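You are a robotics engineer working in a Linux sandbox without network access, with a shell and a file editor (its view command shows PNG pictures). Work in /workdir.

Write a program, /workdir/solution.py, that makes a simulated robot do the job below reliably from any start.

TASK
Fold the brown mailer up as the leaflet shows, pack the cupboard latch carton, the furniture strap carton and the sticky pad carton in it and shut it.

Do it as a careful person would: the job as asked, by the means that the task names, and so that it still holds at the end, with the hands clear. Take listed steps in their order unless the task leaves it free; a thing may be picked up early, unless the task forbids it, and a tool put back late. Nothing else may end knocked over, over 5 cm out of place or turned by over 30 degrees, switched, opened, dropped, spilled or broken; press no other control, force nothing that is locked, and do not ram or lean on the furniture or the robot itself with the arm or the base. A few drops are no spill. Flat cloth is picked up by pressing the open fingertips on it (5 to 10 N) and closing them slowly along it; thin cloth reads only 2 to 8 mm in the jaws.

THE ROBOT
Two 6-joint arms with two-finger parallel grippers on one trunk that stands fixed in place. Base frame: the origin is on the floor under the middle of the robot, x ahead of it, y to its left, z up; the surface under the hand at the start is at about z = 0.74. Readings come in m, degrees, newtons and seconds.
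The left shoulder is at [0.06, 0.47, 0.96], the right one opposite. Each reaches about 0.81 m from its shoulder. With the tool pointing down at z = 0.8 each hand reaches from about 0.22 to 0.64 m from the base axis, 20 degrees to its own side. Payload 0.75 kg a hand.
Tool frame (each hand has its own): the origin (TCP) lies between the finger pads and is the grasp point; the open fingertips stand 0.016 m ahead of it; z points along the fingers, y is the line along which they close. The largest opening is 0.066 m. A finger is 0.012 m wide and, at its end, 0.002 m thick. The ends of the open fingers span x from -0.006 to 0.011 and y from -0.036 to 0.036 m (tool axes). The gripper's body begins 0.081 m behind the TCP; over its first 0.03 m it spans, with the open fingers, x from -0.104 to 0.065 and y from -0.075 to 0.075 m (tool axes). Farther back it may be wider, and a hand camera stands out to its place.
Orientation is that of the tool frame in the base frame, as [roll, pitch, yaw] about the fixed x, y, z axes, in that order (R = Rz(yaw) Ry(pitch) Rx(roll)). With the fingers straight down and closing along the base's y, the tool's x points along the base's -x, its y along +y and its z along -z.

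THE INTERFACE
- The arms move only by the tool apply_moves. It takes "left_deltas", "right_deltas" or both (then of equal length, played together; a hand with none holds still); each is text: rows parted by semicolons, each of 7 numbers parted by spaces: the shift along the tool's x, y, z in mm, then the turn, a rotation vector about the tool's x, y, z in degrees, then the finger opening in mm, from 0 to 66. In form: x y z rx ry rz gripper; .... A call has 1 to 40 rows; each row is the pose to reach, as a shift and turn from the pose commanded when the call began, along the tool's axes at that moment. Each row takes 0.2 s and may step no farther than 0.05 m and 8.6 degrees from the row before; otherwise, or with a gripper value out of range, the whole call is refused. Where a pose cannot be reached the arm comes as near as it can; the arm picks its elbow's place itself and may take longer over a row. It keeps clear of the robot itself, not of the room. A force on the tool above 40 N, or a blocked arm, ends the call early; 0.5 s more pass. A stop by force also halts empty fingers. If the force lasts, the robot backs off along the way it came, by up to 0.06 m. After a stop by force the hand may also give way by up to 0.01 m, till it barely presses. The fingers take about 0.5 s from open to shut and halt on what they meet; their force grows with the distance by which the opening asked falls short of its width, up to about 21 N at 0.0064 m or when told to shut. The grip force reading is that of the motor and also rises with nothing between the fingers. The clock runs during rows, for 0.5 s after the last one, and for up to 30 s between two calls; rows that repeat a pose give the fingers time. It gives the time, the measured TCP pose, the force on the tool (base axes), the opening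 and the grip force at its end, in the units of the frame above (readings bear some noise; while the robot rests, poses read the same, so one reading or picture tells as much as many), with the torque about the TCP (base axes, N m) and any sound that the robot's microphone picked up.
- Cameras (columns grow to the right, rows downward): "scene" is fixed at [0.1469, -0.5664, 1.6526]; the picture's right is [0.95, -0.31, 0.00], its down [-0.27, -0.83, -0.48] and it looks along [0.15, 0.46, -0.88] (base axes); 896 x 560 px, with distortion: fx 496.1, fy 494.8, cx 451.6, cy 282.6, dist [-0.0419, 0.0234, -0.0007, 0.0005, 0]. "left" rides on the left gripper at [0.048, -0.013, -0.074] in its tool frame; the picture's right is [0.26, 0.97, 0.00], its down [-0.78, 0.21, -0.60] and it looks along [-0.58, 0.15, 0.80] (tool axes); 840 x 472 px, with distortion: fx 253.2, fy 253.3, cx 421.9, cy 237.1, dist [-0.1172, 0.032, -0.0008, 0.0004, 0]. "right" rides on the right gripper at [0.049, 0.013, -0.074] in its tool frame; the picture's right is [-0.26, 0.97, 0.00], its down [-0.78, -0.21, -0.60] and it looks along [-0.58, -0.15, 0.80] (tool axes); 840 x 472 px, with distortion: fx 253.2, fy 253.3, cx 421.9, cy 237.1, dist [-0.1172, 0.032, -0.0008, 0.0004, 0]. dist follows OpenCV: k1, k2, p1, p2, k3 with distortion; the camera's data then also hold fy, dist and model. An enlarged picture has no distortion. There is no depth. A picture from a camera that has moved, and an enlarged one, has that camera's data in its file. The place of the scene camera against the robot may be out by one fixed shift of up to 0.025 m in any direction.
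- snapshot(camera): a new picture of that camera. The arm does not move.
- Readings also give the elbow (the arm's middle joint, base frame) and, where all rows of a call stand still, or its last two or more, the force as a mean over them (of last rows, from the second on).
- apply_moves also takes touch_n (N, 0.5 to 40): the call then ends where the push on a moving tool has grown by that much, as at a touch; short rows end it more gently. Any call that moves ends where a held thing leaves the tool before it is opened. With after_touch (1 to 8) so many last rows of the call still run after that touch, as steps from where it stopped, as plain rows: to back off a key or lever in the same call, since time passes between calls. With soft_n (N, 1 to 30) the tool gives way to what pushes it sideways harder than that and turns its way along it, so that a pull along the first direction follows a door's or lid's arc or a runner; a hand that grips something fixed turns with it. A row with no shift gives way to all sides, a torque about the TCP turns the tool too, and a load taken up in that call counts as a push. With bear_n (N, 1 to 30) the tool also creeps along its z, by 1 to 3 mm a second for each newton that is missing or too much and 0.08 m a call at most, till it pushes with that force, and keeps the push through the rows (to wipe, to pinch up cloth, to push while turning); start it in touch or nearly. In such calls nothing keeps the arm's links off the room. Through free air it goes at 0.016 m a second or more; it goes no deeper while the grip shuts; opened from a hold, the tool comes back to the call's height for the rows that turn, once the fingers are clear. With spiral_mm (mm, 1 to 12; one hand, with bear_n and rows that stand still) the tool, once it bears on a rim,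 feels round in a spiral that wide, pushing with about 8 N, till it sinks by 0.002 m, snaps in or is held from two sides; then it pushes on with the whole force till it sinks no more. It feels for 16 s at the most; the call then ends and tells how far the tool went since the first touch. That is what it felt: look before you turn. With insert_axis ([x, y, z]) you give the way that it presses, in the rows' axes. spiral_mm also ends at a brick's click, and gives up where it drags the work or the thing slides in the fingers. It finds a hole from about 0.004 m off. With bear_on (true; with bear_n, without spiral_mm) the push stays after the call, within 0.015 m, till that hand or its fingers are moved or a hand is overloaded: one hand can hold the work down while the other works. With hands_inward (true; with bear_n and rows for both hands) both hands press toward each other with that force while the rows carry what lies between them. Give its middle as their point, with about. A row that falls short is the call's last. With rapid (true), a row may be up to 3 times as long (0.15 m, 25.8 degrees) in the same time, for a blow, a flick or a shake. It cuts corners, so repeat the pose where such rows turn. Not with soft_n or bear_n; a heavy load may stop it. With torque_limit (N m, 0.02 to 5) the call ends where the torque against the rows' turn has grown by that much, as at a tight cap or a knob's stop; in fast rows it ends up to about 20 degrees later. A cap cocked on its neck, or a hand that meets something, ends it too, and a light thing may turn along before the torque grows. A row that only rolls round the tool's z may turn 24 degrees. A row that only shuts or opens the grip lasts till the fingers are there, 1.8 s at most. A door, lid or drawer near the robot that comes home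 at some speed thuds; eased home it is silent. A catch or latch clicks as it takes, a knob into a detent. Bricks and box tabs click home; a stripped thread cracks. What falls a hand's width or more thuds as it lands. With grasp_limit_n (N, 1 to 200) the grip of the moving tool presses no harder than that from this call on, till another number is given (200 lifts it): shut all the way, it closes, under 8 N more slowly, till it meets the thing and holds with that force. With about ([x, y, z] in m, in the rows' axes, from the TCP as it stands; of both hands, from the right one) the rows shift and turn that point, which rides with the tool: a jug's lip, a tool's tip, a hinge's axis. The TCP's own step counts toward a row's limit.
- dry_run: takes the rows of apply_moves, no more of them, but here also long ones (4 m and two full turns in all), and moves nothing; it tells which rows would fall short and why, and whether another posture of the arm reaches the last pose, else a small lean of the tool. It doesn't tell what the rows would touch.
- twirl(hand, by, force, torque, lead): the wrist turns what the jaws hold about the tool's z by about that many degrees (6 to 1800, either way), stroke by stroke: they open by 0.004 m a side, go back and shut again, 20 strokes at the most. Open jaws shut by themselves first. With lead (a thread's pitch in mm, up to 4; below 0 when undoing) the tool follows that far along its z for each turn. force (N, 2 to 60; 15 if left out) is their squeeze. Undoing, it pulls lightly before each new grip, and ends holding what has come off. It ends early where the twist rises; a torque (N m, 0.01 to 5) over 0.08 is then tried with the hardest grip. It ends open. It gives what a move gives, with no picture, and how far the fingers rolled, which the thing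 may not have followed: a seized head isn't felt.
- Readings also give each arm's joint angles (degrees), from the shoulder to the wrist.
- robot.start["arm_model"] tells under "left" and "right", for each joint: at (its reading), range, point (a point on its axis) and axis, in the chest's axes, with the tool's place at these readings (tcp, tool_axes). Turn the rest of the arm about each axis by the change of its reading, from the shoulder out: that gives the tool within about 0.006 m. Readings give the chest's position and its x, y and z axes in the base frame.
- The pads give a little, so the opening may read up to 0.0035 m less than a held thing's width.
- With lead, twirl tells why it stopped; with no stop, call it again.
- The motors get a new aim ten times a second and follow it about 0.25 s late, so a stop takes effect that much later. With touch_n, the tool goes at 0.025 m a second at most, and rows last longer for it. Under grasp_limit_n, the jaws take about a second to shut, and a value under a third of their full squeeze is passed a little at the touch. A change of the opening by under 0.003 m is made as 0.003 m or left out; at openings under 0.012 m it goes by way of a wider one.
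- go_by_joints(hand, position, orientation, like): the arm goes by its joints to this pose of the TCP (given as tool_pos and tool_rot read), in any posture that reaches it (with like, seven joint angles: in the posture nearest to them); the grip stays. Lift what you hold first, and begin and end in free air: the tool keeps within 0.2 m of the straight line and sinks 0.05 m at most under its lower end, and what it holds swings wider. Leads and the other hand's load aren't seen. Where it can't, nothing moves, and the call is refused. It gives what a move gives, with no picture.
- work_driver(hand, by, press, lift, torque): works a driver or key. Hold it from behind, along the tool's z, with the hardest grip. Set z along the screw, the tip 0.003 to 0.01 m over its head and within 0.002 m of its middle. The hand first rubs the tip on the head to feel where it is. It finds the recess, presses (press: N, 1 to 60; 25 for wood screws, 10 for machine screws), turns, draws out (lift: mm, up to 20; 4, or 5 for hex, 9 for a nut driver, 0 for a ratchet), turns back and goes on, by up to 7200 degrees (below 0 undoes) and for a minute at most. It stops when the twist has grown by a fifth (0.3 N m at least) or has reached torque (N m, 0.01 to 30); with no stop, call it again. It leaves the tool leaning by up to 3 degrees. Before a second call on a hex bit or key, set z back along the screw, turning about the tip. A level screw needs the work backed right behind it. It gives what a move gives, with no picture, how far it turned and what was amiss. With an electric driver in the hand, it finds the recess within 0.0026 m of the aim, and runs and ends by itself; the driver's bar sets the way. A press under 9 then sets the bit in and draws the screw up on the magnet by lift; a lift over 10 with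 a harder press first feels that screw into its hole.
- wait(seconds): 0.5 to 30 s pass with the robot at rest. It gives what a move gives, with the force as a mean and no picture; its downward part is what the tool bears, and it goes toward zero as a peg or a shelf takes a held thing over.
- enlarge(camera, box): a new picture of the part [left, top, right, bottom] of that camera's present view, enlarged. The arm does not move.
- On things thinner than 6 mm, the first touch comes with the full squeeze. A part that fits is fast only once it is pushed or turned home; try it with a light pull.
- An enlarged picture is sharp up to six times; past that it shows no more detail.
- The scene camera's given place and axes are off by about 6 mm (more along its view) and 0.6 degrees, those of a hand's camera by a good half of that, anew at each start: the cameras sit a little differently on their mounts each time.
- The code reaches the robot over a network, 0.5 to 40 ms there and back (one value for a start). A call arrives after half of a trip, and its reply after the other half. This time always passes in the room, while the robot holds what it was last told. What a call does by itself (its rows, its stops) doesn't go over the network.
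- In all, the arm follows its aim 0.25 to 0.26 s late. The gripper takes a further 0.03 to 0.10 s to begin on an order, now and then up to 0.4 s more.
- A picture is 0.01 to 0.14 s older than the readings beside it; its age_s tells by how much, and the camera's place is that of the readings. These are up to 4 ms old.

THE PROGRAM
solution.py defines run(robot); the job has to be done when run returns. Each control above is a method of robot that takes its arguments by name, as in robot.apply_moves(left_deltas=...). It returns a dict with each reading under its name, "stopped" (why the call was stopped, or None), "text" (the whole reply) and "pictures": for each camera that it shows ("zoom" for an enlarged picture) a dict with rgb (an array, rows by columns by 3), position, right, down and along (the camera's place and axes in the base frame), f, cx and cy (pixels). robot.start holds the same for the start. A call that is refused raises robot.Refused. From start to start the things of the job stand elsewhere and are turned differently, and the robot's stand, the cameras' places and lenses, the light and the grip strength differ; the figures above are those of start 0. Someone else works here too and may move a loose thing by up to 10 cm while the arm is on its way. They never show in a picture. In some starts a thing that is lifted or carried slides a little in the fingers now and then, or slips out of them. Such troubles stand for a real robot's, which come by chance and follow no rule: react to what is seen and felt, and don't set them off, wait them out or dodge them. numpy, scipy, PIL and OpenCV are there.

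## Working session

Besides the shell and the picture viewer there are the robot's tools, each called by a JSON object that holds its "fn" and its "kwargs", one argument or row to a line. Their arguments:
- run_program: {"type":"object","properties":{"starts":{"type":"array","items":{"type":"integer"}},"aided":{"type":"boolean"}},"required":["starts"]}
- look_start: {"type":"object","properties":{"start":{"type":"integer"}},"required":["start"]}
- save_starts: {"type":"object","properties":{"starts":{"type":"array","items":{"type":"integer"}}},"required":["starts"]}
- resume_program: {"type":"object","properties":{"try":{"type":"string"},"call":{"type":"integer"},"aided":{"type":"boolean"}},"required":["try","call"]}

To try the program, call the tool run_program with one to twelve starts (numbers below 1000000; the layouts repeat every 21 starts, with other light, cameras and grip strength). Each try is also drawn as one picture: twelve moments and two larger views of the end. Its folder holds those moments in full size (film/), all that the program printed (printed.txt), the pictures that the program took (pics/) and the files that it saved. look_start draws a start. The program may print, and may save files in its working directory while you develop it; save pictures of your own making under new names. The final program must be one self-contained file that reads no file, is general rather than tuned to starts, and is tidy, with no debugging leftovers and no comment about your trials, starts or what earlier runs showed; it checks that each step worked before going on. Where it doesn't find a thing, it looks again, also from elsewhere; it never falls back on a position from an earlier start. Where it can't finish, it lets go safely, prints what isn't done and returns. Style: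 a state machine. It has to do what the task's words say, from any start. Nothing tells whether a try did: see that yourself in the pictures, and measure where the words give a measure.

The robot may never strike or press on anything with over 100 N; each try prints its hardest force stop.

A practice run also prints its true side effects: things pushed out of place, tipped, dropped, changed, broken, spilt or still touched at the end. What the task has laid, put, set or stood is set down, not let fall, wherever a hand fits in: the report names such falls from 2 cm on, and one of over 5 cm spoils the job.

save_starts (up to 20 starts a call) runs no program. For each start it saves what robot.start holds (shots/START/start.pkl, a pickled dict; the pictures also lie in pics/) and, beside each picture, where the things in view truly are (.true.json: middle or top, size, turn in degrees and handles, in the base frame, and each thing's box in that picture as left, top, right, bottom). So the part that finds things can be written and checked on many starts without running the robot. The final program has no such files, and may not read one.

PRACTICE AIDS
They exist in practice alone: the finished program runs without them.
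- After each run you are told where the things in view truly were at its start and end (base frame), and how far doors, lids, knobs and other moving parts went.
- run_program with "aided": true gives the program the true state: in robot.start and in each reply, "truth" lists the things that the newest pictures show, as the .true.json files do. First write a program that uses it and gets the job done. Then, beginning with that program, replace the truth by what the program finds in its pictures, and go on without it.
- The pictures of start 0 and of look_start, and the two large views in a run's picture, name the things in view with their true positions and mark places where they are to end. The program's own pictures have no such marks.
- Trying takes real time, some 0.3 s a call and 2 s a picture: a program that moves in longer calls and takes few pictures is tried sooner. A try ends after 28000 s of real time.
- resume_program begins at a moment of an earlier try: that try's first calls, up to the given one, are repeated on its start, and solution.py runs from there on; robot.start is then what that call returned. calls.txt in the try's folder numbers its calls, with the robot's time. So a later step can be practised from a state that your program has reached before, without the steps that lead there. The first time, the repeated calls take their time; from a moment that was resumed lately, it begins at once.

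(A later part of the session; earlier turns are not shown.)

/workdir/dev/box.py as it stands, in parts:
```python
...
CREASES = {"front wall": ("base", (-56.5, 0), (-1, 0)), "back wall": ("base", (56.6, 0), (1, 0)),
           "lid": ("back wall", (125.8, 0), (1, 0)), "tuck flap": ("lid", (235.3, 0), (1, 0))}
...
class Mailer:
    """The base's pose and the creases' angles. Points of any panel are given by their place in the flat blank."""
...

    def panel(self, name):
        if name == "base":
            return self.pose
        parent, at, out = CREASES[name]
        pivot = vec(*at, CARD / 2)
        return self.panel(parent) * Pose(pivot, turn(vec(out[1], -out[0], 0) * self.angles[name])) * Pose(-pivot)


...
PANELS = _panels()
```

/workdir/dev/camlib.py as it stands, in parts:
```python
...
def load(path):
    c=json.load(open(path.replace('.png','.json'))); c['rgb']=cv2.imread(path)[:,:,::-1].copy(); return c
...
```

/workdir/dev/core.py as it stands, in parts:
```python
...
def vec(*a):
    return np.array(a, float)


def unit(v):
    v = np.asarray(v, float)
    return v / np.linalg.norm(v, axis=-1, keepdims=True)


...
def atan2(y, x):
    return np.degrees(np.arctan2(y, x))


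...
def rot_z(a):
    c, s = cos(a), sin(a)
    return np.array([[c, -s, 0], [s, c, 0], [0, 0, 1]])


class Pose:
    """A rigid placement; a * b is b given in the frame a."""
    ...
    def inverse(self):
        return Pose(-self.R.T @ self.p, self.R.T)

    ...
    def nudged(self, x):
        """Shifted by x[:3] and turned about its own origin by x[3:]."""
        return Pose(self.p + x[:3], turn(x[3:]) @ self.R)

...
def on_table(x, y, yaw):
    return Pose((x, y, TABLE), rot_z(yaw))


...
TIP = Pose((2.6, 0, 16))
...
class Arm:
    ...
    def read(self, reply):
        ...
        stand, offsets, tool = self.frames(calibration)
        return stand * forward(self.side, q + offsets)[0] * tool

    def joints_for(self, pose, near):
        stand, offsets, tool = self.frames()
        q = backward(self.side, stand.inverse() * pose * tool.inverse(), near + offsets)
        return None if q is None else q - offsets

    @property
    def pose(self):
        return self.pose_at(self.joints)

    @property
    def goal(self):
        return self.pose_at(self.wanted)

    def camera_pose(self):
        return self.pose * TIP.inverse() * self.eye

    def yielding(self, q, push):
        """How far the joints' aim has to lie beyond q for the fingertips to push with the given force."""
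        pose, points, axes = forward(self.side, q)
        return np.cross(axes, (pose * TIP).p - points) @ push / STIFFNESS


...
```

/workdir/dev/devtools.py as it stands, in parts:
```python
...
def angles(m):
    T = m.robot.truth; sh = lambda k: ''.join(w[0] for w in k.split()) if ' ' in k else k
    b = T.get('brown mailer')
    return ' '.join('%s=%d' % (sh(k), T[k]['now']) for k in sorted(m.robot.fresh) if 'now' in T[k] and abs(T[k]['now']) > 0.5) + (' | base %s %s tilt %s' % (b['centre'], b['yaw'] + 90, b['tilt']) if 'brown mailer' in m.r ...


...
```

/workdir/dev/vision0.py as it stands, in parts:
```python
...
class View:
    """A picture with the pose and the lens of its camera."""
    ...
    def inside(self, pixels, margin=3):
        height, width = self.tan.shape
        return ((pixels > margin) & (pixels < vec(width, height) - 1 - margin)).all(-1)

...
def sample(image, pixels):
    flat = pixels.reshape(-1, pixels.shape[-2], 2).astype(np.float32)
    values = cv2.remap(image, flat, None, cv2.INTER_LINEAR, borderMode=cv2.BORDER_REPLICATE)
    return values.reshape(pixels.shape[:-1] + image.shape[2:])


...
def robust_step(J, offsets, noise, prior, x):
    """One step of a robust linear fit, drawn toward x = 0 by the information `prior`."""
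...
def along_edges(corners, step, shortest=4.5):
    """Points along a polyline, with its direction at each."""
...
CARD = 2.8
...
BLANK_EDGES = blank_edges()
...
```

```bash
cd /workdir/dev; cat prim.py devtools.py e7.py mk.sh
```

```text
def press(m, A, B, point, body, camera, force=12, opening=0, rise=40):
    P = lambda z: B * Pose(vec(*point, z), tool_axes(body, camera))
    m.move({A: [Way(P(rise), opening), P(10)]}, step=30)
    m.move({A: [Way(P(CARD), step=4), Way(push=(0, 0, -force))]}, free=False)


def let_up(m, arms, rise=30):
    m.move({A: [Way(A.pose, push=(0, 0, 0)), A.pose.shifted((0, 0, rise))] for A in arms}, step=15, free=False)


def slide(m, box, target, force=12):
    L, R = m.arms['left'], m.arms['right']
    P = lambda B, A, z: Pose(B((0, 190 * A.side, z)), tool_axes(Z, (0, A.side, 0)))
    m.move({A: [Way(P(box.pose, A, 60), 0), P(box.pose, A, 10)] for A in (L, R)}, step=35)
    m.move({A: [Way(P(box.pose, A, CARD), step=4), Way(push=(0, 0, -force))] for A in (L, R)}, free=False)
    start = {A: box.pose.inverse()(A.pose.p) * (1, 1, 0) + (0, 0, CARD) for A in (L, R)}
    d = target.minus(box.pose)
    pull = {A: unit(target(start[A]) - box.pose(start[A])) * .6 * force - force * Z for A in (L, R)}
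    m.move({A: [Way(push=pull[A])] + [Way(Pose(box.pose.nudged(d * t)(start[A]), A.goal.R)) for t in (.33, .66, 1)] for A in (L, R)}, step=12, free=False)
    for A in (L, R): rep(m, A, 'slid')
    box.pose = target
    let_up(m, (L, R), 50)


def true_box(m, box):
    T = m.robot.truth; t = T['brown mailer']
    box.pose = on_table(t['centre'][0] * 1000 - 3.7, t['centre'][1] * 1000 + 3.3, t['yaw'] + 90.8)
    for k in CREASES:
        if k in T and k in m.robot.fresh: box.angles[k] = T[k]['now']
    return box.pose


def lift_edge(m, A, box, name, point, top, cam, force=7, w=50):
    """Friction-lifts the flap by its free edge at the flat point."""
    B = box.pose; out = vec(*CREASES[name][2], 0)
    def way(a, gap, z, push, step):
        F = box.bent({name: a}).panel(name)
        R = B.R @ tool_axes(Z + out * np.tan(np.radians(8 + a / 3)), cam)
        return Way(finger_at(F(vec(*point, z) + gap * out), R, w, B.R @ out), w, push=push, step=step)
    o = B.R @ out
    m.move({A: [way(0, 1.5, 30, (0, 0, 0), 30), way(0, 1.5, 10, None, 20)]}); m.settle(A)
    m.move({A: [way(0, 1.5, 0, None, 3), Way(push=(0, 0, -6))]}, free=False)
    m.move({A: [way(0, 0, 0, -force * o - 6 * Z, 3)]}, free=False)
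    tip = lambda: B.inverse()(A.pose(np.sign(A.pose.R[:, 1] @ o) * vec(0, A.width / 2, 0)))
    print('edge at', tip(), 'expected', point)
    m.move({A: [way(a, 0, 1, -force * (o * cos(a) + Z * sin(a)), 5) for a in np.linspace(0, top, 6)[1:]]}, free=False)
    print('lifted to', tip(), 'expected', B.inverse()(box.bent({name: top}).panel(name)(vec(*point, 1))))


SWING = {"back": dict(su=1, cam=-1, ear=(50, 42, 25, 0, -25, -48, -62), beta=(15, 15, 15, 15, 15, 15, 15), hold=-22),
         "front": dict(su=-1, cam=-1, ear=(50, 42, 25, 0, -25, -45, -55), beta=(0, 10, 24, 29, 29, 29, 29), hold=-12)}


def fold_wall(m, box, end, C):
    L, R = m.arms['left'], m.arms['right']; S = SWING[end]; su = S['su']; wall, ear = end + ' wall', f'left {end} ear'
    press(m, R, box.pose, (S['hold'], -15), (0, -.15, 1), (0, -1, 0), 22, rise=100)
    lift_edge(m, L, box, ear, (101 * su, 141.5), 50, (-1, 0, 0), force=6)
    r = [47]
    def fork(a, w=0, out=9, push=None, z=1.4, beta=None):
        e, b = (np.interp(a, (0, 30, 60, 90, 110, 130, 150), S[k]) for k in ('ear', 'beta')); b = b if beta is None else beta
        E = box.bent({wall: a, ear: e}).panel(ear)
        return Way(E * Pose((su * (56.5 + r[0]), 90 + out, z), tool_axes((su * sin(b), cos(b), 0), (S['cam'], 0, 0))), w, push=push)
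    def force(a, radial=0):
        W = box.bent({wall: a}).panel(wall).R
        return W[:, 2] * 4 * (.45 * a + 6) / r[0] - su * radial * W[:, 0]
    m.move({L: [fork(0, 30, 45, (0, 0, 0), 15, 0), fork(0, 14, 25, z=6), fork(0, 14, 9, z=6)]}, step=10, free=False); rep(m, L, 'in', box.pose)
    m.move({L: [fork(0), Way(dwell=2)]}, free=False); rep(m, L, 'pinch', box.pose); peek(m, L, 'pinch', 250)
    m.move({L: [fork(x, push=force(x)) for x in np.linspace(0, 90, 10)[1:]]}, step=10, free=False); rep(m, L, 'a90', box.pose); film(m, C, 600, 'a90')
    box.angles[wall] = 90
    if not globals().get('FAKE'): r[0] = L.pose.p[2] - TABLE - 1.4 - 9 * sin(S['beta'][3]) * 0
    m.move({L: [fork(92, push=force(92, 6))]}, free=False)
    let_up(m, [R], 15); m.move({R: [R.goal.shifted((0, 0, 70)), R.goal.shifted((0, -160, 70))]})
    press(m, R, box.pose, (0, -185), Z, (0, -1, 0), 18, rise=60); rep(m, L, 'alone', box.pose); film(m, C, 600, 'alone')
    m.move({L: [fork(x, push=force(x, 4)) for x in np.linspace(92, 135, 6)[1:]]}, step=10, free=False); rep(m, L, 'a135', box.pose); film(m, C, 600, 'a135')
    m.move({L: [fork(x, push=force(x, 2) - f * Z) for x, f in ((143, 4), (150, 10))]}, step=10, free=False); rep(m, L, 'a150', box.pose); film(m, C, 600, 'a150')
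    m.move({L: [fork(x, push=force(x) * max(0, x - 80) / 70) for x in np.linspace(140, 80, 7)]}, step=10, free=False); rep(m, L, 'back', box.pose)
    box.angles[wall] = 80
    m.move({L: [fork(80, 36), Way(dwell=2), fork(80, 36, 80)]}, step=15, free=False); let_up(m, [R], 60); film(m, C, 600, 'free')


# ---- development helpers
import pickle, time, os, json
np.set_printoptions(precision=2, suppress=True, linewidth=170)
LOG = []


def rep(m, arm, tag='', frame=None):
    p = arm.pose.p if frame is None else frame.inverse()(arm.pose.p)
    print(tag, arm.name[0], 't%.1f' % m.reply['t'], 'tip', np.round(p, 1), 'err', np.round(arm.pose.minus(arm.goal)[:3], 1), 'F', arm.force, 'w%.1f' % arm.width)


class Counted:
    def __init__(s, robot, n=0):
        s.robot, s.n, s.start, s.Refused, s.truth = robot, n, robot.start, robot.Refused, {}
        s.note(robot.start)
    def note(s, r):
        s.fresh = set()
        for t in r.get('truth') or []:
            s.truth[t['name'].replace('brown mailer ', '')] = t; s.fresh.add(t['name'].replace('brown mailer ', ''))
    def __getattr__(s, name):
        def call(**kw):
            s.n += 1
            r = getattr(s.robot, name)(**kw)
            if r.get('pictures'): s.note(r)
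            for k in ('sound', 'sounds', 'heard'):
                if k in r: print('SOUND', r[k])
            return r
        return call


def checkpoint(m, name, **extra):
    m.take(m.robot.wait(seconds=0.5))
    pickle.dump(dict(n=m.robot.n, arms={k: {a: (v.__dict__ if isinstance(v, Pose) else v) for a, v in A.__dict__.items()} for k, A in m.arms.items()}, push=m.push,
                     extra={k: (v.__dict__ if isinstance(v, Pose) else v) for k, v in extra.items()}), open(f'ck_{name}.pkl', 'wb'))
    print('CHECKPOINT', name, 'call', m.robot.n)


def restore(robot, path):
    d = pickle.load(open(path, 'rb'))
    m = Motion(Counted(robot, d['n']))
    un = lambda v: Pose(v['p'], v['R']) if isinstance(v, dict) and set(v) == {'p', 'R'} else v
    for k, A in m.arms.items():
        now = A.joints
        A.__dict__.update({a: un(v) for a, v in d['arms'][k].items()})
        if abs(now - A.joints).max() > .2: print('MISMATCH', now - A.joints)
    m.push = d['push']
    return m, {k: un(v) for k, v in d['extra'].items()}


def shot(m, arm, tag=''):
    r = m.robot.snapshot(camera=arm.name)
    v = View(r['pictures'][arm.name], arm.camera_pose())
    logpic(m, r['pictures'][arm.name], v.pose, tag, arm.name)
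    return v


def logpic(m, pic, pose, tag, cam):
    LOG.append(dict(tag=tag, cam=cam, pic=pic, pose=(pose.p, pose.R), truth={k: m.robot.truth[k] for k in m.robot.fresh}, hands={k: (A.pose.p, A.pose.R, A.width) for k, A in m.arms.items()}))
    pickle.dump(LOG[-1], open('pic%03d.pkl' % len(LOG), 'wb'))


def angles(m):
    T = m.robot.truth; sh = lambda k: ''.join(w[0] for w in k.split()) if ' ' in k else k
    b = T.get('brown mailer')
    return ' '.join('%s=%d' % (sh(k), T[k]['now']) for k in sorted(m.robot.fresh) if 'now' in T[k] and abs(T[k]['now']) > 0.5) + (' | base %s %s tilt %s' % (b['centre'], b['yaw'] + 90, b['tilt']) if 'brown mailer' in m.robot.fresh else '')


SCENE = []


def film(m, P, size=420, tag=''):
    if not SCENE: SCENE.append(View(m.robot.snapshot(camera='scene')['pictures']['scene']))
    v = SCENE[0]; c = v.pixels(np.array(P, float)); w = size / np.linalg.norm(P - v.pose.p) * v.focal[0] / 2
    r = m.robot.enlarge(camera='scene', box=[int(x) for x in (c[0] - w, c[1] - w * .625, c[0] + w, c[1] + w * .625)])
    im = np.ascontiguousarray(r['pictures']['zoom']['rgb'][:, :, ::-1])
    logpic(m, r['pictures']['zoom'], v.pose, tag, 'scene')
    cv2.imwrite('f%03d_%s.png' % (len(LOG), tag), im)
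    print('  [%d %s]' % (len(LOG), tag), angles(m))


def fpose(point, R, width, which):
    return Pose(np.array(point, float) - R @ (0, which * (width / 2 + 0.85), 0), R)


def peek(m, arm, tag='', half=130):
    v = View(m.robot.start['pictures'][arm.name], arm.eye) if 'pictures' in m.robot.start and arm.name in m.robot.start['pictures'] else None
    c = vec(421.9, 237.1) + 253.2 * (lambda q: q[:2] / q[2])(arm.eye.inverse()(TIP.p))
    r = m.robot.enlarge(camera=arm.name, box=[int(x) for x in (c[0] - half, c[1] - half * .75, c[0] + half, c[1] + half * .45)])
    logpic(m, r['pictures']['zoom'], arm.camera_pose(), tag, arm.name + 'z')
    cv2.imwrite('f%03d_%s.png' % (len(LOG), tag), np.ascontiguousarray(r['pictures']['zoom']['rgb'][:, :, ::-1]))
    print('  [%d %s]' % (len(LOG), tag), angles(m))


SERVO = []
_send = Motion.send
def send(self, aims, **o):
    try: _send(self, aims, **o)
    finally:
        for a in aims:
            SERVO.append(dict(side=a.side, aim=a.aim.copy(), q=a.joints.copy(), wanted=a.wanted.copy(), F=a.force.copy(), T=np.array(self.reply[a.name + '_ft_torque']), push=self.push[a.name].copy(), t=self.reply['t'], stopped=self.reply['stopped']))
        pickle.dump(SERVO, open('servo.pkl', 'wb'))
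Motion.send = send


def truth_box(m, box, offset=None):
    """Angles from the truth; the base's pose from the truth's change since `offset` was noted."""
    for k in CREASES:
        if k in m.robot.fresh: box.angles[k] = m.robot.truth[k]['now']
    return box


def tpose(m):
    t = m.robot.truth['brown mailer']; return on_table(t['centre'][0] * 1000, t['centre'][1] * 1000, t['yaw'] + 90)


def yaw_of(P): return atan2(P.R[1, 0], P.R[0, 0])


def look(m, box, arm, tag='look'):
    v = shot(m, arm, tag); f = camera_over_blank(v, box.pose, spread=(10, 10, 10, 3.5, 3.5, 3.5))
    if f:
        P = v.pose * f[0].inverse(); print('  look', P.p, turn_vector(P.R)); box.pose = on_table(*P.p[:2], yaw_of(P))
    else: print('  look: no fit')


def guarded(f):
    def run(robot):
        try: f(robot)
        except Exception as e:
            import traceback; tb = traceback.extract_tb(e.__traceback__)
            print('FAILED', type(e).__name__, str(e)[:300], [(t.name, t.lineno) for t in tb][1:], tb[1].line[:100])
    return run
def run(robot):
    m,ex=restore(robot,'/workdir/runs/024_start2/ck_front.pkl'); L,R=m.arms['left'],m.arms['right']
    box=Mailer(ex['blank'],{'back wall':80}); C=vec(390,0,780); B=box.pose
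    m.move({L:[L.goal.shifted((0,130,0)),B*Pose((-100,150,60),tool_axes((0,.15,1),(-1,0,0)))],R:[B*Pose((-12,-130,110),tool_axes((0,-.15,1),(0,-1,0)))]})
    fold_wall(m,box,'front',C)
    shot(m,L,'after'); shot(m,R,'afterR')
    checkpoint(m,'front',blank=true_box(m,box))
cd /workdir/dev; cat core.py vision0.py box.py devtools.py prim.py $1 > ../solution.py; echo; echo "run=guarded(run)" >> ../solution.py
```

```bash
cd /workdir; ls runs/024_start2 runs/025_start2 | head -80; cat dev/chk.py dev/fake.py dev/e1.py; ls v
```

```text
runs/024_start2:
calls.txt
ck_front.pkl
f001_.png
f002_slid.png
f006_edge.png
f007_32.png
f008_85.png
f009_125.png
f010_a135.png
f011_a145.png
f012_a152.png
f013_free.png
film
film.png
pic001.pkl
pic002.pkl
pic003.pkl
pic004.pkl
pic005.pkl
pic006.pkl
pic007.pkl
pic008.pkl
pic009.pkl
pic010.pkl
pic011.pkl
pic012.pkl
pic013.pkl
pic014.pkl
pic015.pkl
pics
printed.txt
servo.pkl
solution.py

runs/025_start2:
calls.txt
ck_front.pkl
f001_pinch.png
f002_a90.png
f003_alone.png
f004_a135.png
f005_a150.png
f006_free.png
film
film.png
pic001.pkl
pic002.pkl
pic003.pkl
pic004.pkl
pic005.pkl
pic006.pkl
pic007.pkl
pic008.pkl
pics
printed.txt
servo.pkl
solution.py
for _f in ('core','vision0','box'): exec(open('/workdir/dev/%s.py'%_f).read())
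np.set_printoptions(precision=1, suppress=True, linewidth=170)
def _fr(z0,x0,y0,z1,x1,y1,n=5):
    P=[]
    for t in np.linspace(0,1,max(2,int(abs(z1-z0)/5))):
        xa=np.array(x0)*(1-t)+np.array(x1)*t; ya=np.array(y0)*(1-t)+np.array(y1)*t; z=-(z0*(1-t)+z1*t)
        nx=max(2,int(abs(xa[1]-xa[0])/6)+1); ny=max(2,int(abs(ya[1]-ya[0])/6)+1)
        for i,x in enumerate(np.linspace(*xa,nx)):
            for j,y in enumerate(np.linspace(*ya,ny)):
                if i in(0,nx-1) or j in(0,ny-1) or t in(0,1): P.append((x,y,z))
    return np.array(P)
_FING=np.vstack([_fr(0,(-4.9,4.9),(0,1.7),50,(-25,22),(4.9,24)),_fr(50,(-25,22),(4.9,24),81,(-28,25),(8,37))])
_BODY={'rail':_fr(81,(-22,18),(-75,75),110,(-22,18),(-75,75)),'cam':_fr(90,(25,63),(-22,22),125,(25,63),(-22,22)),
 'dummy':_fr(116,(-107,-30),(-22,22),156,(-107,-30),(-22,22)),'wrist':_fr(110,(-30,30),(-32,32),235,(-30,30),(-32,32))}
def parts(pose,w):
    F=np.vstack([_FING+(0,w/2,0),(_FING+(0,w/2,0))*(1,-1,1)])
    d={'tip':F[F[:,2]>-12],'fing':F[F[:,2]<=-12]}|_BODY
    return {k:pose(v) for k,v in d.items()}
def poly_dist(poly,Q):
    a=poly;b=np.roll(poly,-1,0);e=b-a
    t=np.clip(((Q[:,None,:2]-a)*e).sum(-1)/(e*e).sum(-1),0,1); d=np.linalg.norm(Q[:,None,:2]-a-t[...,None]*e,axis=-1).min(1)
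    cr=e[:,0]*(Q[:,None,1]-a[:,1])-e[:,1]*(Q[:,None,0]-a[:,0]); ins=(cr<=0).all(1)|(cr>=0).all(1)
    return np.hypot(np.where(ins,0,d),Q[:,2]-1.4)-1.4
NEAR={1:vec(45,0,100,0,70,0),-1:vec(45,0,100,0,70,0)}
def check(tag,side,pose,w,box=None,other=None,lim=12,skip=(),leaf=600):
    q=backward(side,pose*TIP.inverse(),NEAR[side]); out=[]
    if q is not None: NEAR[side]=q
    P=parts(pose,w)
    for k,p in P.items():
        if k!='tip' and p[:,2].min()-TABLE<lim: out.append('%s/table %.0f'%(k,p[:,2].min()-TABLE))
        d=np.hypot(np.maximum(p[:,0]-170,0),np.maximum(p[:,2]-833,0)).min()
        if d<lim+10: out.append('%s/platform %.0f'%(k,d))
        d=(leaf+0.2*(p[:,2]-TABLE)-p[:,0]).min()
        if d<lim: out.append('%s/leaflet %.0f'%(k,d))
        if box:
            for n,poly in PANELS.items():
                if n in skip: continue
                d=poly_dist(poly,box.panel(n).inverse()(p)).min()
                if d<(lim if k not in('tip','fing') else 3): out.append('%s/%s %.0f'%(k,''.join(x[0] for x in n.split()) if ' ' in n else n,d))
    if other:
        from scipy.spatial import cKDTree
        d=cKDTree(np.vstack(list(parts(*other).values()))).query(np.vstack(list(P.values())))[0].min()
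        if d<30: out.append('other %.0f'%d)
    bad=q is None or (q<JOINT_LOW).any() or (q>JOINT_HIGH).any()
    print(tag,'UNREACH' if bad else '',None if q is None else np.round(q).astype(int),', '.join(out))
def draw(items,centre,out='/workdir/v/a.png',views=((200,25),(270,5),(180,89)),s=1.25):
    rows=[]
    for box,hands in items:
        T=[]
        for az,el in views:
            d=vec(cos(el)*cos(az),cos(el)*sin(az),sin(el)); r=unit(np.cross(Z,d)); u=np.cross(d,r)
            im=np.full((400,560,3),255,np.uint8); f=lambda p:np.c_[280+s*(p-centre)@r,260-s*(p-centre)@u].astype(np.int32)
            for n,poly in PANELS.items(): cv2.polylines(im,[f(box.panel(n)(np.c_[poly,np.full(len(poly),1.4)]))],True,(30,100,170),1,cv2.LINE_AA)
            for (pose,w),c in zip(hands,((200,0,0),(0,130,0))):
                for p in parts(pose,w).values():
                    for x,y in f(p):
                        if 0<=x<560 and 0<=y<400: im[y,x]=c
            T.append(im)
        rows.append(np.hstack(T))
    cv2.imwrite(out,np.vstack(rows))
"""Offline run of solution.py with perfect tracking; reports reach, singularities and clearances."""
import sys,pickle,types,builtins
from scipy.spatial import cKDTree
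G={}; exec(open('/workdir/dev/chk.py').read(),G); parts,poly_dist=G['parts'],G['poly_dist']
src=open('/workdir/solution.py').read().replace('run=guarded(run)','')
S={'__name__':'sol'}; exec(compile(src,'solution.py','exec'),S); np=S['np']
BOX=[None]; _init=S['Mailer'].__init__
def init(s,*a,**k):
    _init(s,*a,**k)
    if sys._getframe(1).f_code.co_name in('run','restore','__init__'): BOX[0]=s
S['Mailer'].__init__=init
class Rob:
    start=pickle.load(open('/workdir/shots/2/start.pkl','rb')); Refused=Exception
def restore(robot,path):
    d=pickle.load(open(path,'rb')); m=S['Motion'](S['Counted'](robot,0)); P=S['Pose']
    un=lambda v:P(v['p'],v['R']) if isinstance(v,dict) and set(v)=={'p','R'} else v
    for k,A in m.arms.items(): A.__dict__.update({a:un(v) for a,v in d['arms'][k].items()})
    m.push=d['push']; return m,{k:un(v) for k,v in d['extra'].items()}
ab=lambda n:''.join(x[0] for x in n.split()) if ' ' in n else n
def report(m,arm,rows,kind):
    worst={}; box=BOX[0]; other=[a for a in m.arms.values() if a is not arm][0]
    tree=cKDTree(np.vstack(list(parts(other.goal,other.opening).values())))
    def note(k,d,lim):
        if d<lim: worst[k]=min(worst.get(k,99),d)
    for q,w,*_ in rows[::max(1,len(rows)//8)]+rows[-1:]:
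        P=parts(arm.pose_at(q),w); note('q5',abs(q[4]),14); note('q6room',175-abs(q[5]),10)
        for k,p in P.items():
            if k not in('tip','fing'): note(k+'/table',p[:,2].min()-740,8)
            note(k+'/plat',np.hypot(np.maximum(p[:,0]-170,0),np.maximum(p[:,2]-833,0)).min(),15)
            note(k+'/leaf',(600+.2*(p[:,2]-740)-p[:,0]).min(),10)
            if box and k!='tip':
                for n,poly in S['PANELS'].items(): note(k+'/'+ab(n),poly_dist(poly,box.panel(n).inverse()(p)).min(),2 if k=='fing' else 7)
        note('other',tree.query(np.vstack(list(P.values())))[0].min(),15)
    if worst:
        f=sys._getframe(2); print('  !',f.f_code.co_name,f.f_lineno-(N0 if f.f_lineno>N0 else 0),kind,arm.name[0],' '.join('%s=%.0f'%x for x in worst.items()))
N0=src[:src.rindex('def run(robot)')].count('\n')
def move(m,paths,step=25.,free=True,**o):
    plans={a:m.plan(a,w,step) for a,w in paths.items()}
    for a,rows in plans.items():
        a.wanted=a.joints=a.aim=rows[-1][0]; a.opening=a.width=rows[-1][1]; m.push[a.name]=rows[-1][2]
    for a,rows in plans.items(): report(m,a,rows,'move')
def swing(m,a,pose,near=None):
    q=a.joints_for(pose,a.wanted if near is None else near)
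    if q is None or (abs(q[[3,5]])>172).any(): raise S['Trouble']('swing %s %s'%(pose.p,q))
    rows=[(a.wanted+(q-a.wanted)*t,a.opening) for t in np.linspace(0,1,9)]; a.wanted=a.joints=a.aim=q; report(m,a,rows,'swing')
M=S['Motion']; M.move=move; M.swing=swing; M.settle=lambda *a,**k:None
nop=lambda *a,**k:None
S.update(restore=restore,film=nop,peek=nop,shot=nop,rep=nop,checkpoint=nop,look=nop,true_box=lambda m,b:b.pose,print=nop,FAKE=True)
try: S['run'](Rob())
except Exception as e:
    import traceback; print('FAILED',repr(e),[(t.name,t.lineno-(N0 if t.lineno>N0 else 0)) for t in traceback.extract_tb(e.__traceback__)][1:])
else: print('ok')
def run(robot):
    robot=Counted(robot); m=Motion(robot); L,R=m.arms['left'],m.arms['right']
    t=robot.truth['brown mailer']; blank=on_table(t['centre'][0]*1000,t['centre'][1]*1000,t['yaw']+90)
    m.swing(R,Pose((300,-400,940),grip_axes(180)))
    sights=[]
    for A,s in ((L,1),(R,-1)):
        for k,(x,y,z,yaw,lx,ly) in enumerate([(340,90,830,120,0,5),(300,60,880,170,-5,0),(380,40,800,130,-15,20),(300,120,790,90,0,25),(400,120,840,60,15,0),(440,80,800,10,10,10),(280,30,800,190,15,5),(350,160,870,100,0,-15),(330,60,790,40,-10,15)]):
            P=Pose((x,y*s+blank.p[1]/2,z),grip_axes(s*yaw,lx,s*ly))
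            try: m.move({A:[Way(P,66)]},step=35)
            except Trouble as e: print(k,e); continue
            rep(m,A); m.settle(A); rep(m,A,'    s')
            v=shot(m,A)
            if k==0:
                eye,met=fit_eye(A,v); print('eye',met,eye.p,turn_vector(eye.R@A.eye.R.T)); A.eye=eye; v.pose=A.camera_pose()
            f=camera_over_blank(v,blank)
            if f: sights.append((A,A.joints.copy(),*f))
            else: print('no fit',k)
        m.move({A:[Pose((330,300*s,900),grip_axes(140*s))]},step=35)
    blank,mis=calibrate([L,R],sights,blank); print(blank.p,atan2(blank.R[1,0],blank.R[0,0]),mis,L.calibration,R.calibration,sep='\n')
    checkpoint(m,'cal',blank=blank)
a.png
sc0.png
sc12.png
sc16.png
sc4.png
sc8.png
```

View /workdir/start0/pics/000_scene.png

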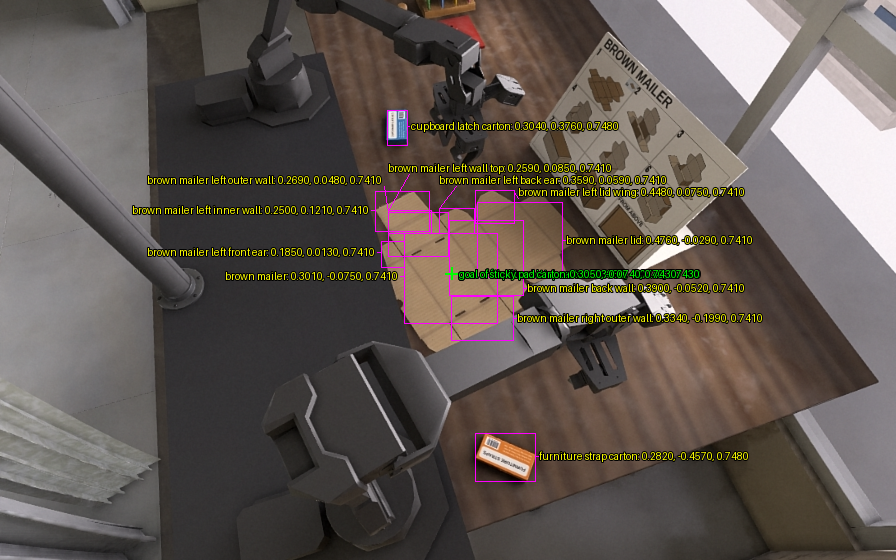

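```bash
cd /workdir; python3 - <<'E'
import pickle,glob,cv2,numpy as np
L=[]
for f in sorted(glob.glob('runs/0[12]*/pic0*.pkl')):
    d=pickle.load(open(f,'rb'))
    if d['cam'] in('left','right') and 'pose' in d: print(f,d['tag'],d['cam'],np.round(d['pose'][0]),{''.join(w[0] for w in k.split()):int(v['now']) for k,v in d['truth'].items() if 'now' in v and abs(v['now'])>1})
a=[pickle.load(open('runs/024_start2/pic0%s.pkl'%i,'rb'))['pic']['rgb'] for i in ('14','15')]
cv2.imwrite('v/a.png',np.vstack(a)[:,:,::-1])
E
```

```text
runs/018_start2/pic002.pkl look left [325. 191. 917.] {}
runs/018_start2/pic003.pkl look right [ 323. -187.  912.] {}
runs/020_start2/pic001.pkl look left [256. 139. 886.] {}
runs/020_start2/pic002.pkl look right [ 262. -136.  883.] {}
runs/024_start2/pic003.pkl sideL left [381. 264. 892.] {'lbe': -25, 'rbe': -12}
runs/024_start2/pic004.pkl sideR right [ 417. -227.  883.] {'lbe': -25, 'rbe': -12}
runs/024_start2/pic005.pkl front left [233.  74. 881.] {'rbe': -12, 'bw': 80}
runs/024_start2/pic014.pkl after left [273.  70. 931.] {'rbe': -12, 'bw': 80}
runs/024_start2/pic015.pkl afterR right [ 365. -216.  877.] {'rbe': -12, 'bw': 80}
runs/025_start2/pic007.pkl after left [354. 250. 878.] {'rbe': -12, 'lbe': -25}
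runs/025_start2/pic008.pkl afterR right [ 373. -208.  892.] {'rbe': -12, 'lbe': -25}
```

View /workdir/v/a.png

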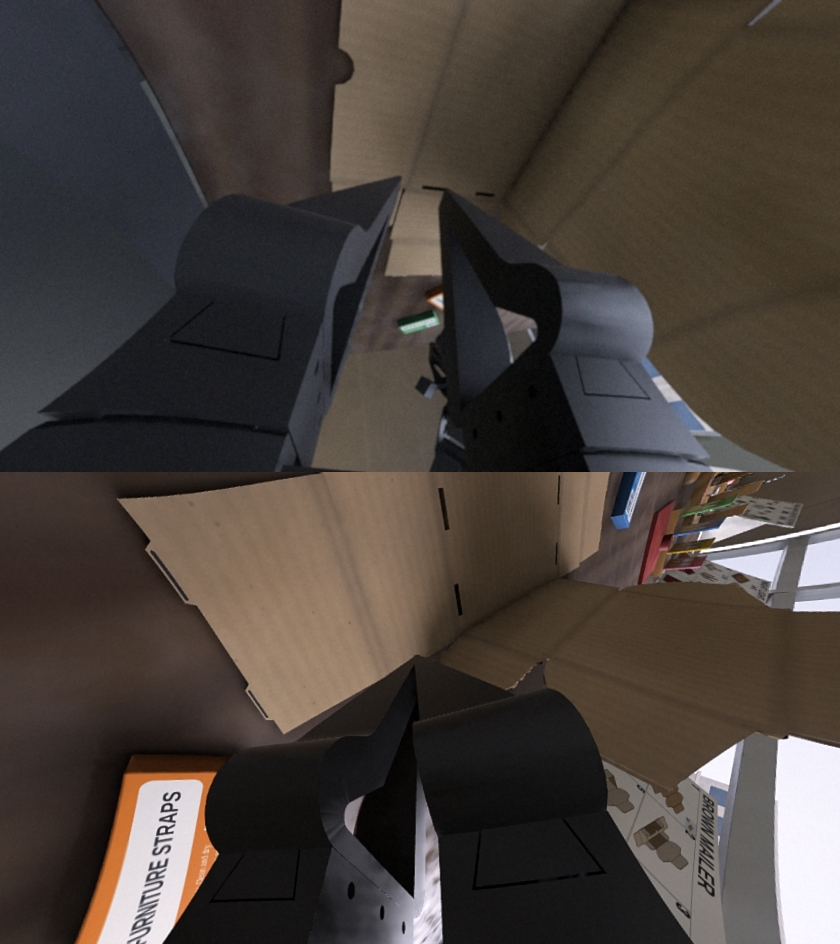

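```bash
cd /workdir/dev; cat > track.py <<'E'


# ---------------------------------------------------------------- following the mailer in pictures

PANEL_NAMES = list(PANELS)
CREASE_NAMES = list(CREASES)
FINGER_PARTS = [[(-2.3, 0, 16), (7.5, 0, 16), (7.5, 1.7, 16), (-2.3, 1.7, 16), (-20, 4.5, -33), (15, 4, -25), (15, 20, -25), (-20, 24, -33)],
                [(x, y, z) for x, z in ((-20, -33), (14, -29), (20, -40), (20, -60), (-25, -60)) for y in (4, 24)],
                [(x, y, z) for x in (-25, 18) for y, z in ((5, -52), (24, -52), (32, -66), (5, -66))]]


def depth_in(corners, points):
    """How deep the points lie inside a convex, clockwise polygon."""
    inward = unit(np.roll(corners, -1, 0) - corners) @ [[0, -1], [1, 0]]
    return (points @ inward.T - np.sum(corners * inward, 1)).min(-1)


def hangs_on(name, crease):
    return name == crease or (name != "base" and hangs_on(CREASES[name][0], crease))


def mailer_edges():
    """Points on the cut edges and on both sides of each crease: place, direction, way out, panel and crease (-1 for a cut)."""
    points, along, outward = (a[:, :2] for a in BLANK_EDGES)
    panel = np.argmax([depth_in(PANELS[name], points - 1.5 * outward) for name in PANEL_NAMES], 0)
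    parts = [(points, along, outward, panel, np.full(len(points), -1))]
    for index, (name, (parent, at, out)) in enumerate(CREASES.items()):
        ends = PANELS[name][np.abs((PANELS[name] - at) @ out) < 0.1]
        points, along = along_edges(ends, 4.0)
        for owner, sign in ((parent, 1), (name, -1)):
            parts.append((points, along, np.tile(vec(*out) * sign, (len(points), 1)),
                          np.full(len(points), PANEL_NAMES.index(owner)), np.full(len(points), index)))
    return [np.concatenate(p) for p in zip(*parts)]


EDGE_POINT, EDGE_ALONG, EDGE_OUT, EDGE_PANEL, EDGE_CREASE = mailer_edges()
MOVES_WITH = {crease: np.array([hangs_on(name, crease) for name in PANEL_NAMES]) for crease in CREASES}


class Sight:
    """A view prepared for finding the edges of the card."""
    DIRECTIONS = 16

    def __init__(self, view, box, hand=None):
        self.view = view
        self.hidden = np.zeros((300, 600), np.uint8)
        if hand:
            eye, width = hand
            self.hidden[195:] = 1
            for part in FINGER_PARTS:
                for mirror in (vec(1, 1, 1), vec(1, -1, 1)):
                    corners = self.bearing(eye.inverse()((np.array(part) + (0, width / 2, 0)) * mirror))
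                    cv2.fillConvexPoly(self.hidden, cv2.convexHull(corners), 1)
            self.hidden = cv2.dilate(self.hidden, np.ones((5, 5), np.uint8))
        logs = np.log(view.smooth + 4)
        soft = cv2.GaussianBlur(logs, (0, 0), 1.0)
        red, yellow = soft[..., 0] - soft[..., 1], soft[..., 1] - soft[..., 2]
        self.shade = logs[..., :2].mean(-1)
        inner = np.vstack([box.panel(name)(np.c_[(corners + corners.mean(0) * k) / (1 + k), np.full(len(corners), CARD)])
                           for name, corners in PANELS.items() for k in (0.4, 1, 3)])
        pixels = view.pixels(inner[self.shows(inner)])
        self.card = np.zeros_like(red)
        if len(pixels) > 5:
            red, yellow = red - np.median(sample(red, pixels)), yellow - np.percentile(sample(yellow, pixels), 35)
            self.card = np.float32(np.clip((yellow + 0.085) / 0.04, 0, 1) * np.clip((0.13 - np.abs(red)) / 0.04, 0, 1) * (yellow < 0.45))
        self.distance = self.edge_distances()

    @staticmethod
    def bearing(local):
        return np.int32(np.clip(local[..., :2] / np.maximum(local[..., 2:], 1), -20, 20) * 100 + (300, 150))

    def shows(self, points):
        local = self.view.pose.inverse()(points)
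        column, row = np.clip(self.bearing(local), 0, (599, 299)).T
        return (local[:, 2] > 25) & (self.hidden[row, column] == 0) & self.view.inside(self.view.pixels(points), 5)

    def edge_distances(self):
        """For each direction, the distance to the nearest edge that has card behind it."""
        dx, dy = (cv2.Sobel(self.shade, cv2.CV_32F, *order) / 8 for order in ((1, 0), (0, 1)))
        rows, columns = np.nonzero(cv2.Canny(np.int16(dx * 10000), np.int16(dy * 10000), 250, 450, L2gradient=True))
        pixels, normals = np.c_[columns, rows], unit(np.c_[dx[rows, columns], dy[rows, columns]])
        maps = np.ones((self.DIRECTIONS, *self.shade.shape), np.uint8)
        for out in (normals, -normals) if len(rows) else ():
            backed = self.card[tuple(np.clip(np.int32(pixels - 3 * out + 0.5), 0, np.array(self.shade.shape[::-1]) - 1).T[::-1])] > 0.5
            direction = atan2(out[:, 1], out[:, 0]) * self.DIRECTIONS / 360
            for nearby in (np.floor(direction), np.ceil(direction)):
                maps[nearby[backed].astype(int) % self.DIRECTIONS, rows[backed], columns[backed]] = 0
        return np.array([cv2.distanceTransform(m, cv2.DIST_L2, 3) for m in maps])

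    def edges(self, box):
        """The mailer's edge points that this view should show: points, directions, ways out and their indices."""
        poses = [box.panel(name) for name in PANEL_NAMES]
        R, p = np.array([q.R for q in poses])[EDGE_PANEL], np.array([q.p for q in poses])[EDGE_PANEL]
        eye = self.view.pose.p
        above = np.sum((eye - p) * R[:, :, 2], 1) > CARD / 2
        points, along, out = (np.einsum("nij,nj->ni", R[:, :, :2], flat) for flat in (EDGE_POINT, EDGE_ALONG, EDGE_OUT))
        points = points + p + R[:, :, 2] * (CARD * above)[:, None]
        bent = np.array([abs(box.angles[name]) > 35 for name in CREASE_NAMES] + [True])[EDGE_CREASE]
        facing = np.abs(np.sum(unit(points - eye) * R[:, :, 2], 1)) > 0.15
        index = np.flatnonzero(bent & facing & self.shows(points) & self.shows(points + 2 * out))
        covered, backed = np.zeros(len(index), bool), np.zeros(len(index), bool)
        for k, (name, pose) in enumerate(zip(PANEL_NAMES, poses)):
            local = pose.inverse()
            start = local(eye)
            for reach in (-2.5, 2.5):
                rays = local(points[index] + reach * out[index]) - start
                t = (CARD / 2 - start[2]) / np.where(np.abs(rays[:, 2]) < 1e-6, 1e-6, rays[:, 2])
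                hit = (EDGE_PANEL[index] != k) & (t > 0) & (depth_in(PANELS[name], start[:2] + rays[:, :2] * t[:, None]) > 0)
                covered |= hit & (t < 1) & ((reach < 0) | (t < 0.96))
                backed |= hit & (reach > 0)
        index = index[~covered & ~(backed & (EDGE_CREASE[index] >= 0))]
        return points[index], along[index], out[index], index

    def closeness(self, points, along, out, blur):
        """How near each point lies to a like edge of the picture, from 0 to 1; `blur` is in millimetres."""
        pixels, normals = self.view.normals(points.reshape(-1, 3), along.reshape(-1, 3), out.reshape(-1, 3))
        direction = np.int32(np.round(atan2(normals[:, 1], normals[:, 0]) * self.DIRECTIONS / 360)) % self.DIRECTIONS
        column, row = np.int32(np.clip(pixels + 0.5, 0, np.array(self.shade.shape[::-1]) - 1)).T
        scale = np.maximum(blur * self.view.focal[0] / np.linalg.norm(points.reshape(-1, 3) - self.view.pose.p, axis=1), 1.5)
        return (np.exp(-0.5 * (self.distance[direction, row, column] / scale) ** 2) * self.view.inside(pixels)).reshape(points.shape[:-1])

    def steps(self, pixels, normals, radius):
        """Where along each normal the card most likely ends, and how clearly."""
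        s = np.arange(-radius - 3, radius + 3.01, 0.5)
        line = pixels[:, None] + normals[:, None] * s[:, None]
        shade, card = sample(self.shade, line), sample(self.card, line)
        drop = shade[:, 3:-9] - shade[:, 9:-3]
        strength, s = np.where(drop > 0, drop, -0.6 * drop) * card[:, :-12], s[6:-6]
        k = np.clip(np.argmax(np.sqrt(strength) * np.exp(-0.7 * (s / radius) ** 2), 1), 1, len(s) - 2)
        before, peak, after = (strength[np.arange(len(k)), k + i] for i in (-1, 0, 1))
        return s[k] + 0.25 * np.clip((before - after) / np.minimum(before - 2 * peak + after, -1e-6), -2, 2), peak


def seek_base(sights, box, reach, swivel):
    """The best place of the whole mailer on a grid around the one supposed."""
    step = max(reach / 6, 1.5)
    shifts = np.array([(a, b, 0) for a in np.arange(-6, 7) for b in np.arange(-6, 7) if a * a + b * b < 42]) * step
    turns = np.linspace(-swivel, swivel, 2 * int(np.ceil(2.2 * swivel / step)) + 1)
    score = np.zeros((len(turns), len(shifts)))
    for sight in sights:
        points, along, out, index = (a[::2] for a in sight.edges(box))
        for k, angle in enumerate(turns if len(index) else ()):
            R = rot_z(angle)
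            moved = (points - box.pose.p) @ R.T + box.pose.p + shifts[:, None]
            score[k] += sight.closeness(moved, *(np.broadcast_to(v @ R.T, moved.shape) for v in (along, out)), 0.7 * step).sum(1)
    k, j = np.unravel_index(np.argmax(score * (1 - 0.05 * np.sum(shifts ** 2, 1) / (6 * step) ** 2)), score.shape)
    return Mailer(box.pose.nudged(np.r_[shifts[j], 0, 0, turns[k]]), box.angles)


def seek_angle(sights, box, crease, span):
    """The angle of one crease, within `span` of the one supposed, at which most edges are met."""
    def score(angle):
        total = -0.01 * abs(angle - box.angles[crease])
        for sight in sights:
            points, along, out, index = sight.edges(box.bent({crease: angle}))
            if len(index):
                total += np.sum(sight.closeness(points, along, out, 2.0) - 0.3)
        return total

    return box.bent({crease: max(box.angles[crease] + np.linspace(-span, span, 2 * int(span / 3) + 1), key=score)})


def refine(sights, box, loose, sure=(6, 6, 3)):
    """Fits the base's place and the creases in `loose` (name: spread) to the edges; each camera may be a little off."""
    names = list(loose)
    spread = np.r_[sure, [loose[name] for name in names], np.tile([0.4] * 3 + [0.15] * 3, len(sights))]
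    x, first, yaw = np.zeros(len(spread)), 3 + len(names), box.yaw

    def model():
        return Mailer(on_table(*(box.pose.p[:2] + x[:2]), yaw + x[2]), box.angles | {n: box.angles[n] + d for n, d in zip(names, x[3:])})

    for radius in (7, 5, 3, 2.5, 2.5):
        now, rows, offsets, panels, clear = model(), [], [], [], []
        for k, sight in enumerate(sights):
            points, along, out, index = sight.edges(now)
            if not len(index):
                continue
            own, view = slice(first + 6 * k, first + 6 * k + 6), sight.view
            camera = view.pose.nudged(x[own])
            pixels, normals = view.normals(points, along, out, camera)
            gain = np.stack([np.sum((view.pixels(points + 0.05 * e, camera) - pixels) * normals, 1) / 0.05 for e in np.eye(3)], 1)
            J = np.zeros((len(index), len(x)))
            J[:, :2], J[:, 2] = gain[:, :2], np.radians(np.cross(points - now.pose.p, gain)[:, 2])
            for j, name in enumerate(names):
                pivot, axis = now.hinge(name)
                J[:, 3 + j] = np.radians(np.cross(points - pivot, gain) @ axis) * MOVES_WITH[name][EDGE_PANEL[index]]
            J[:, own] = -np.c_[gain, np.radians(np.cross(points - camera.p, gain))]
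            offset, strength = sight.steps(pixels, normals, radius)
            rows, offsets, panels, clear = rows + [J], offsets + [offset], panels + [EDGE_PANEL[index]], clear + [strength > 0.08]
        if not rows:
            return box, {}, {}
        J, offsets, panels, clear = (np.concatenate(a) for a in (rows, offsets, panels, clear))
        step, rest, information = robust_step(J[clear], offsets[clear], max(0.8, radius / 4), np.diag(1 / spread ** 2), x)
        x += step
    clear[clear] = np.abs(rest) < 1.3
    met = {name: (int(clear[panels == k].sum()), int((panels == k).sum())) for k, name in enumerate(PANEL_NAMES)}
    doubt = np.sqrt(np.diag(np.linalg.inv(information / 4 + np.diag(1 / spread ** 2))))
    return model(), met, dict(zip(["x", "y", "yaw"] + names, doubt))
E
python3 - <<'E'
s=open('/workdir/dev/box.py').read()
s=s.replace('''    def panel(self, name):''','''    @property
    def yaw(self):
        return atan2(self.pose.R[1, 0], self.pose.R[0, 0])

    def hinge(self, name):
        """A point on a crease, and the axis about which its flap rises."""
        parent, at, out = CREASES[name]
        pose = self.panel(parent)
        return pose(vec(*at, CARD / 2)), pose.R @ (out[1], -out[0], 0)

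    def panel(self, name):''')
open('/workdir/dev/box.py','w').write(s)
E
cat > tt.py <<'E'
import pickle,sys,time
for _f in ('core','vision0','box','track'): exec(open('/workdir/dev/%s.py'%_f).read())
np.set_printoptions(precision=1, suppress=True, linewidth=170)
ab=lambda n:''.join(x[0] for x in n.split()) if ' ' in n else n
def load(f):
    d=pickle.load(open(f,'rb')); v=View(d['pic'],Pose(*d['pose'])); hand=None
    c=d['cam'].rstrip('z')
    if c in d['hands']:
        p,R,w=d['hands'][c]; hand=((Pose(p,R)*TIP.inverse()).inverse()*v.pose,w)
    return d,v,hand
def overlay(sight,box,scale=1):
    im=np.ascontiguousarray(np.clip(sight.view.rgb[:,:,::-1]*1.3,0,255).astype(np.uint8))
    P,a,o,i=sight.edges(box)
    if len(i):
        px,n=sight.view.normals(P,a,o); off,st=sight.steps(px,n,2.5)
        for q,g in zip(px,(st>.08)&(abs(off)<1.5)): cv2.circle(im,tuple(np.int32(q*16)),18,(0,255,0) if g else (0,0,255),-1,cv2.LINE_AA,4)
    return im
def say(box,met,doubt): return '%s %.1f '%(box.pose.p[:2],box.yaw)+' '.join('%s=%.0f~%.1f'%(ab(k),box.angles[k],v) for k,v in doubt.items() if k in CREASES)+' | %d/%d'%tuple(np.sum(list(met.values()),0))+' d%s'%np.array([doubt[k] for k in('x','y','yaw')])
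E
cat > t1.py <<'E'
exec(open('/workdir/dev/tt.py').read())
print([k for k,c in PANELS.items() if depth_in(c,c.mean(0))<0])
ims=[];rng=np.random.default_rng(0)
for f in ['024_start2/pic003','024_start2/pic004','024_start2/pic005','024_start2/pic014','024_start2/pic015','025_start2/pic007','025_start2/pic008']:
    d,v,hand=load('/workdir/runs/%s.pkl'%f)
    print(f)
    for k in range(3):
        e=rng.uniform(-1,1,3)*(18,18,7)
        box=Mailer(on_table(394+e[0],19+e[1],-2+e[2]),{'back wall':76,'left back ear':-15,'right back ear':-15})
        t=time.time(); s=Sight(v,box,hand); t1=time.time()
        b=seek_base([s],box,30,10); t2=time.time(); b=seek_angle([s],b,'back wall',12);  t3=time.time()
        r=refine([s],b,{'back wall':5,'left back ear':10,'right back ear':10,'lid':3}); print('  ',say(*r),'t %.2f %.2f %.2f %.2f'%(t1-t,t2-t1,t3-t2,time.time()-t3))
    ims.append(overlay(s,r[0]))
cv2.imwrite('/workdir/v/a.png',np.vstack([np.hstack(ims[:2]),np.hstack([ims[2],ims[4]])]))
E
python3 t1.py
```

```text
[]
024_start2/pic003
   [391.6  19.3] -1.1 bw=76~5.0 lbe=-15~10.0 rbe=-15~10.0 lid=0~3.0 | 83/86 d[1.  0.6 0.2] t 0.10 0.02 0.03 0.02
   [391.6  19.3] -1.1 bw=76~5.0 lbe=-15~10.0 rbe=-15~10.0 lid=0~3.0 | 83/86 d[1.  0.6 0.2] t 0.08 0.02 0.03 0.02
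   [391.6  19.3] -1.1 bw=76~5.0 lbe=-15~10.0 rbe=-15~10.0 lid=0~3.0 | 83/86 d[1.  0.6 0.2] t 0.06 0.02 0.03 0.02
024_start2/pic004
   [391.5  17.3] -1.3 bw=76~5.0 lbe=-15~10.0 rbe=-15~10.0 lid=0~3.0 | 119/121 d[0.9 0.5 0.2] t 0.08 0.02 0.03 0.02
   [391.6  17.3] -1.3 bw=76~5.0 lbe=-15~10.0 rbe=-15~10.0 lid=0~3.0 | 119/121 d[0.9 0.5 0.2] t 0.05 0.02 0.03 0.02
   [391.6  17.3] -1.3 bw=76~5.0 lbe=-15~10.0 rbe=-15~10.0 lid=0~3.0 | 118/121 d[0.9 0.5 0.2] t 0.05 0.02 0.03 0.02
024_start2/pic005
   [390.7  18.3] -1.3 bw=88~5.0 lbe=-15~10.0 rbe=-18~7.1 lid=0~3.0 | 59/79 d[0.6 0.7 0.2] t 0.06 0.02 0.03 0.02
   [390.8  18.3] -1.2 bw=88~5.0 lbe=-15~10.0 rbe=-17~7.0 lid=0~3.0 | 59/79 d[0.6 0.7 0.2] t 0.06 0.02 0.03 0.02
   [390.7  18.3] -1.3 bw=88~5.0 lbe=-15~10.0 rbe=-17~7.1 lid=0~3.0 | 60/79 d[0.6 0.7 0.2] t 0.05 0.02 0.03 0.02
024_start2/pic014
   [394.   16.9] -2.8 bw=78~1.4 lbe=-15~10.0 rbe=-14~10.0 lid=0~3.0 | 75/86 d[0.7 0.9 0.2] t 0.06 0.03 0.03 0.02
   [393.7  18.3] -2.9 bw=80~1.3 lbe=-15~10.0 rbe=-14~10.0 lid=-0~3.0 | 74/84 d[0.7 0.9 0.2] t 0.05 0.02 0.03 0.02
   [393.8  18. ] -2.9 bw=79~1.4 lbe=-15~10.0 rbe=-14~10.0 lid=0~3.0 | 74/84 d[0.7 0.9 0.2] t 0.05 0.02 0.03 0.02
024_start2/pic015
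   [394.9  17. ] -2.8 bw=81~0.5 lbe=-15~10.0 rbe=-18~3.6 lid=-1~0.8 | 197/222 d[0.8 0.5 0.2] t 0.05 0.04 0.03 0.02
   [394.9  17. ] -2.8 bw=81~0.5 lbe=-15~10.0 rbe=-18~3.6 lid=-1~0.8 | 196/222 d[0.8 0.5 0.2] t 0.06 0.04 0.03 0.02
   [394.9  17. ] -2.8 bw=81~0.5 lbe=-15~10.0 rbe=-18~3.7 lid=-1~0.8 | 198/222 d[0.8 0.5 0.2] t 0.06 0.04 0.03 0.02
025_start2/pic007
   [393.9  20.1] -2.6 bw=79~0.7 lbe=-21~1.3 rbe=-15~10.0 lid=-2~2.5 | 246/263 d[0.8 0.6 0.2] t 0.05 0.04 0.03 0.02
   [394.   20.2] -2.6 bw=80~0.8 lbe=-23~1.3 rbe=-15~10.0 lid=2~2.6 | 246/263 d[0.8 0.6 0.2] t 0.05 0.04 0.03 0.02
   [394.1  20.5] -2.6 bw=80~0.7 lbe=-26~1.3 rbe=-15~10.0 lid=-1~2.5 | 250/264 d[0.8 0.6 0.2] t 0.05 0.05 0.04 0.02
025_start2/pic008
   [394.1  18.6] -2.8 bw=76~5.0 lbe=-15~10.0 rbe=-15~10.0 lid=0~3.0 | 103/110 d[0.9 0.6 0.2] t 0.05 0.02 0.03 0.02
   [394.1  18.6] -2.8 bw=76~5.0 lbe=-15~10.0 rbe=-15~10.0 lid=0~3.0 | 103/110 d[0.9 0.6 0.2] t 0.05 0.02 0.03 0.02
   [394.2  18.6] -2.9 bw=76~5.0 lbe=-15~10.0 rbe=-15~10.0 lid=0~3.0 | 103/110 d[0.9 0.6 0.2] t 0.05 0.02 0.03 0.02
```

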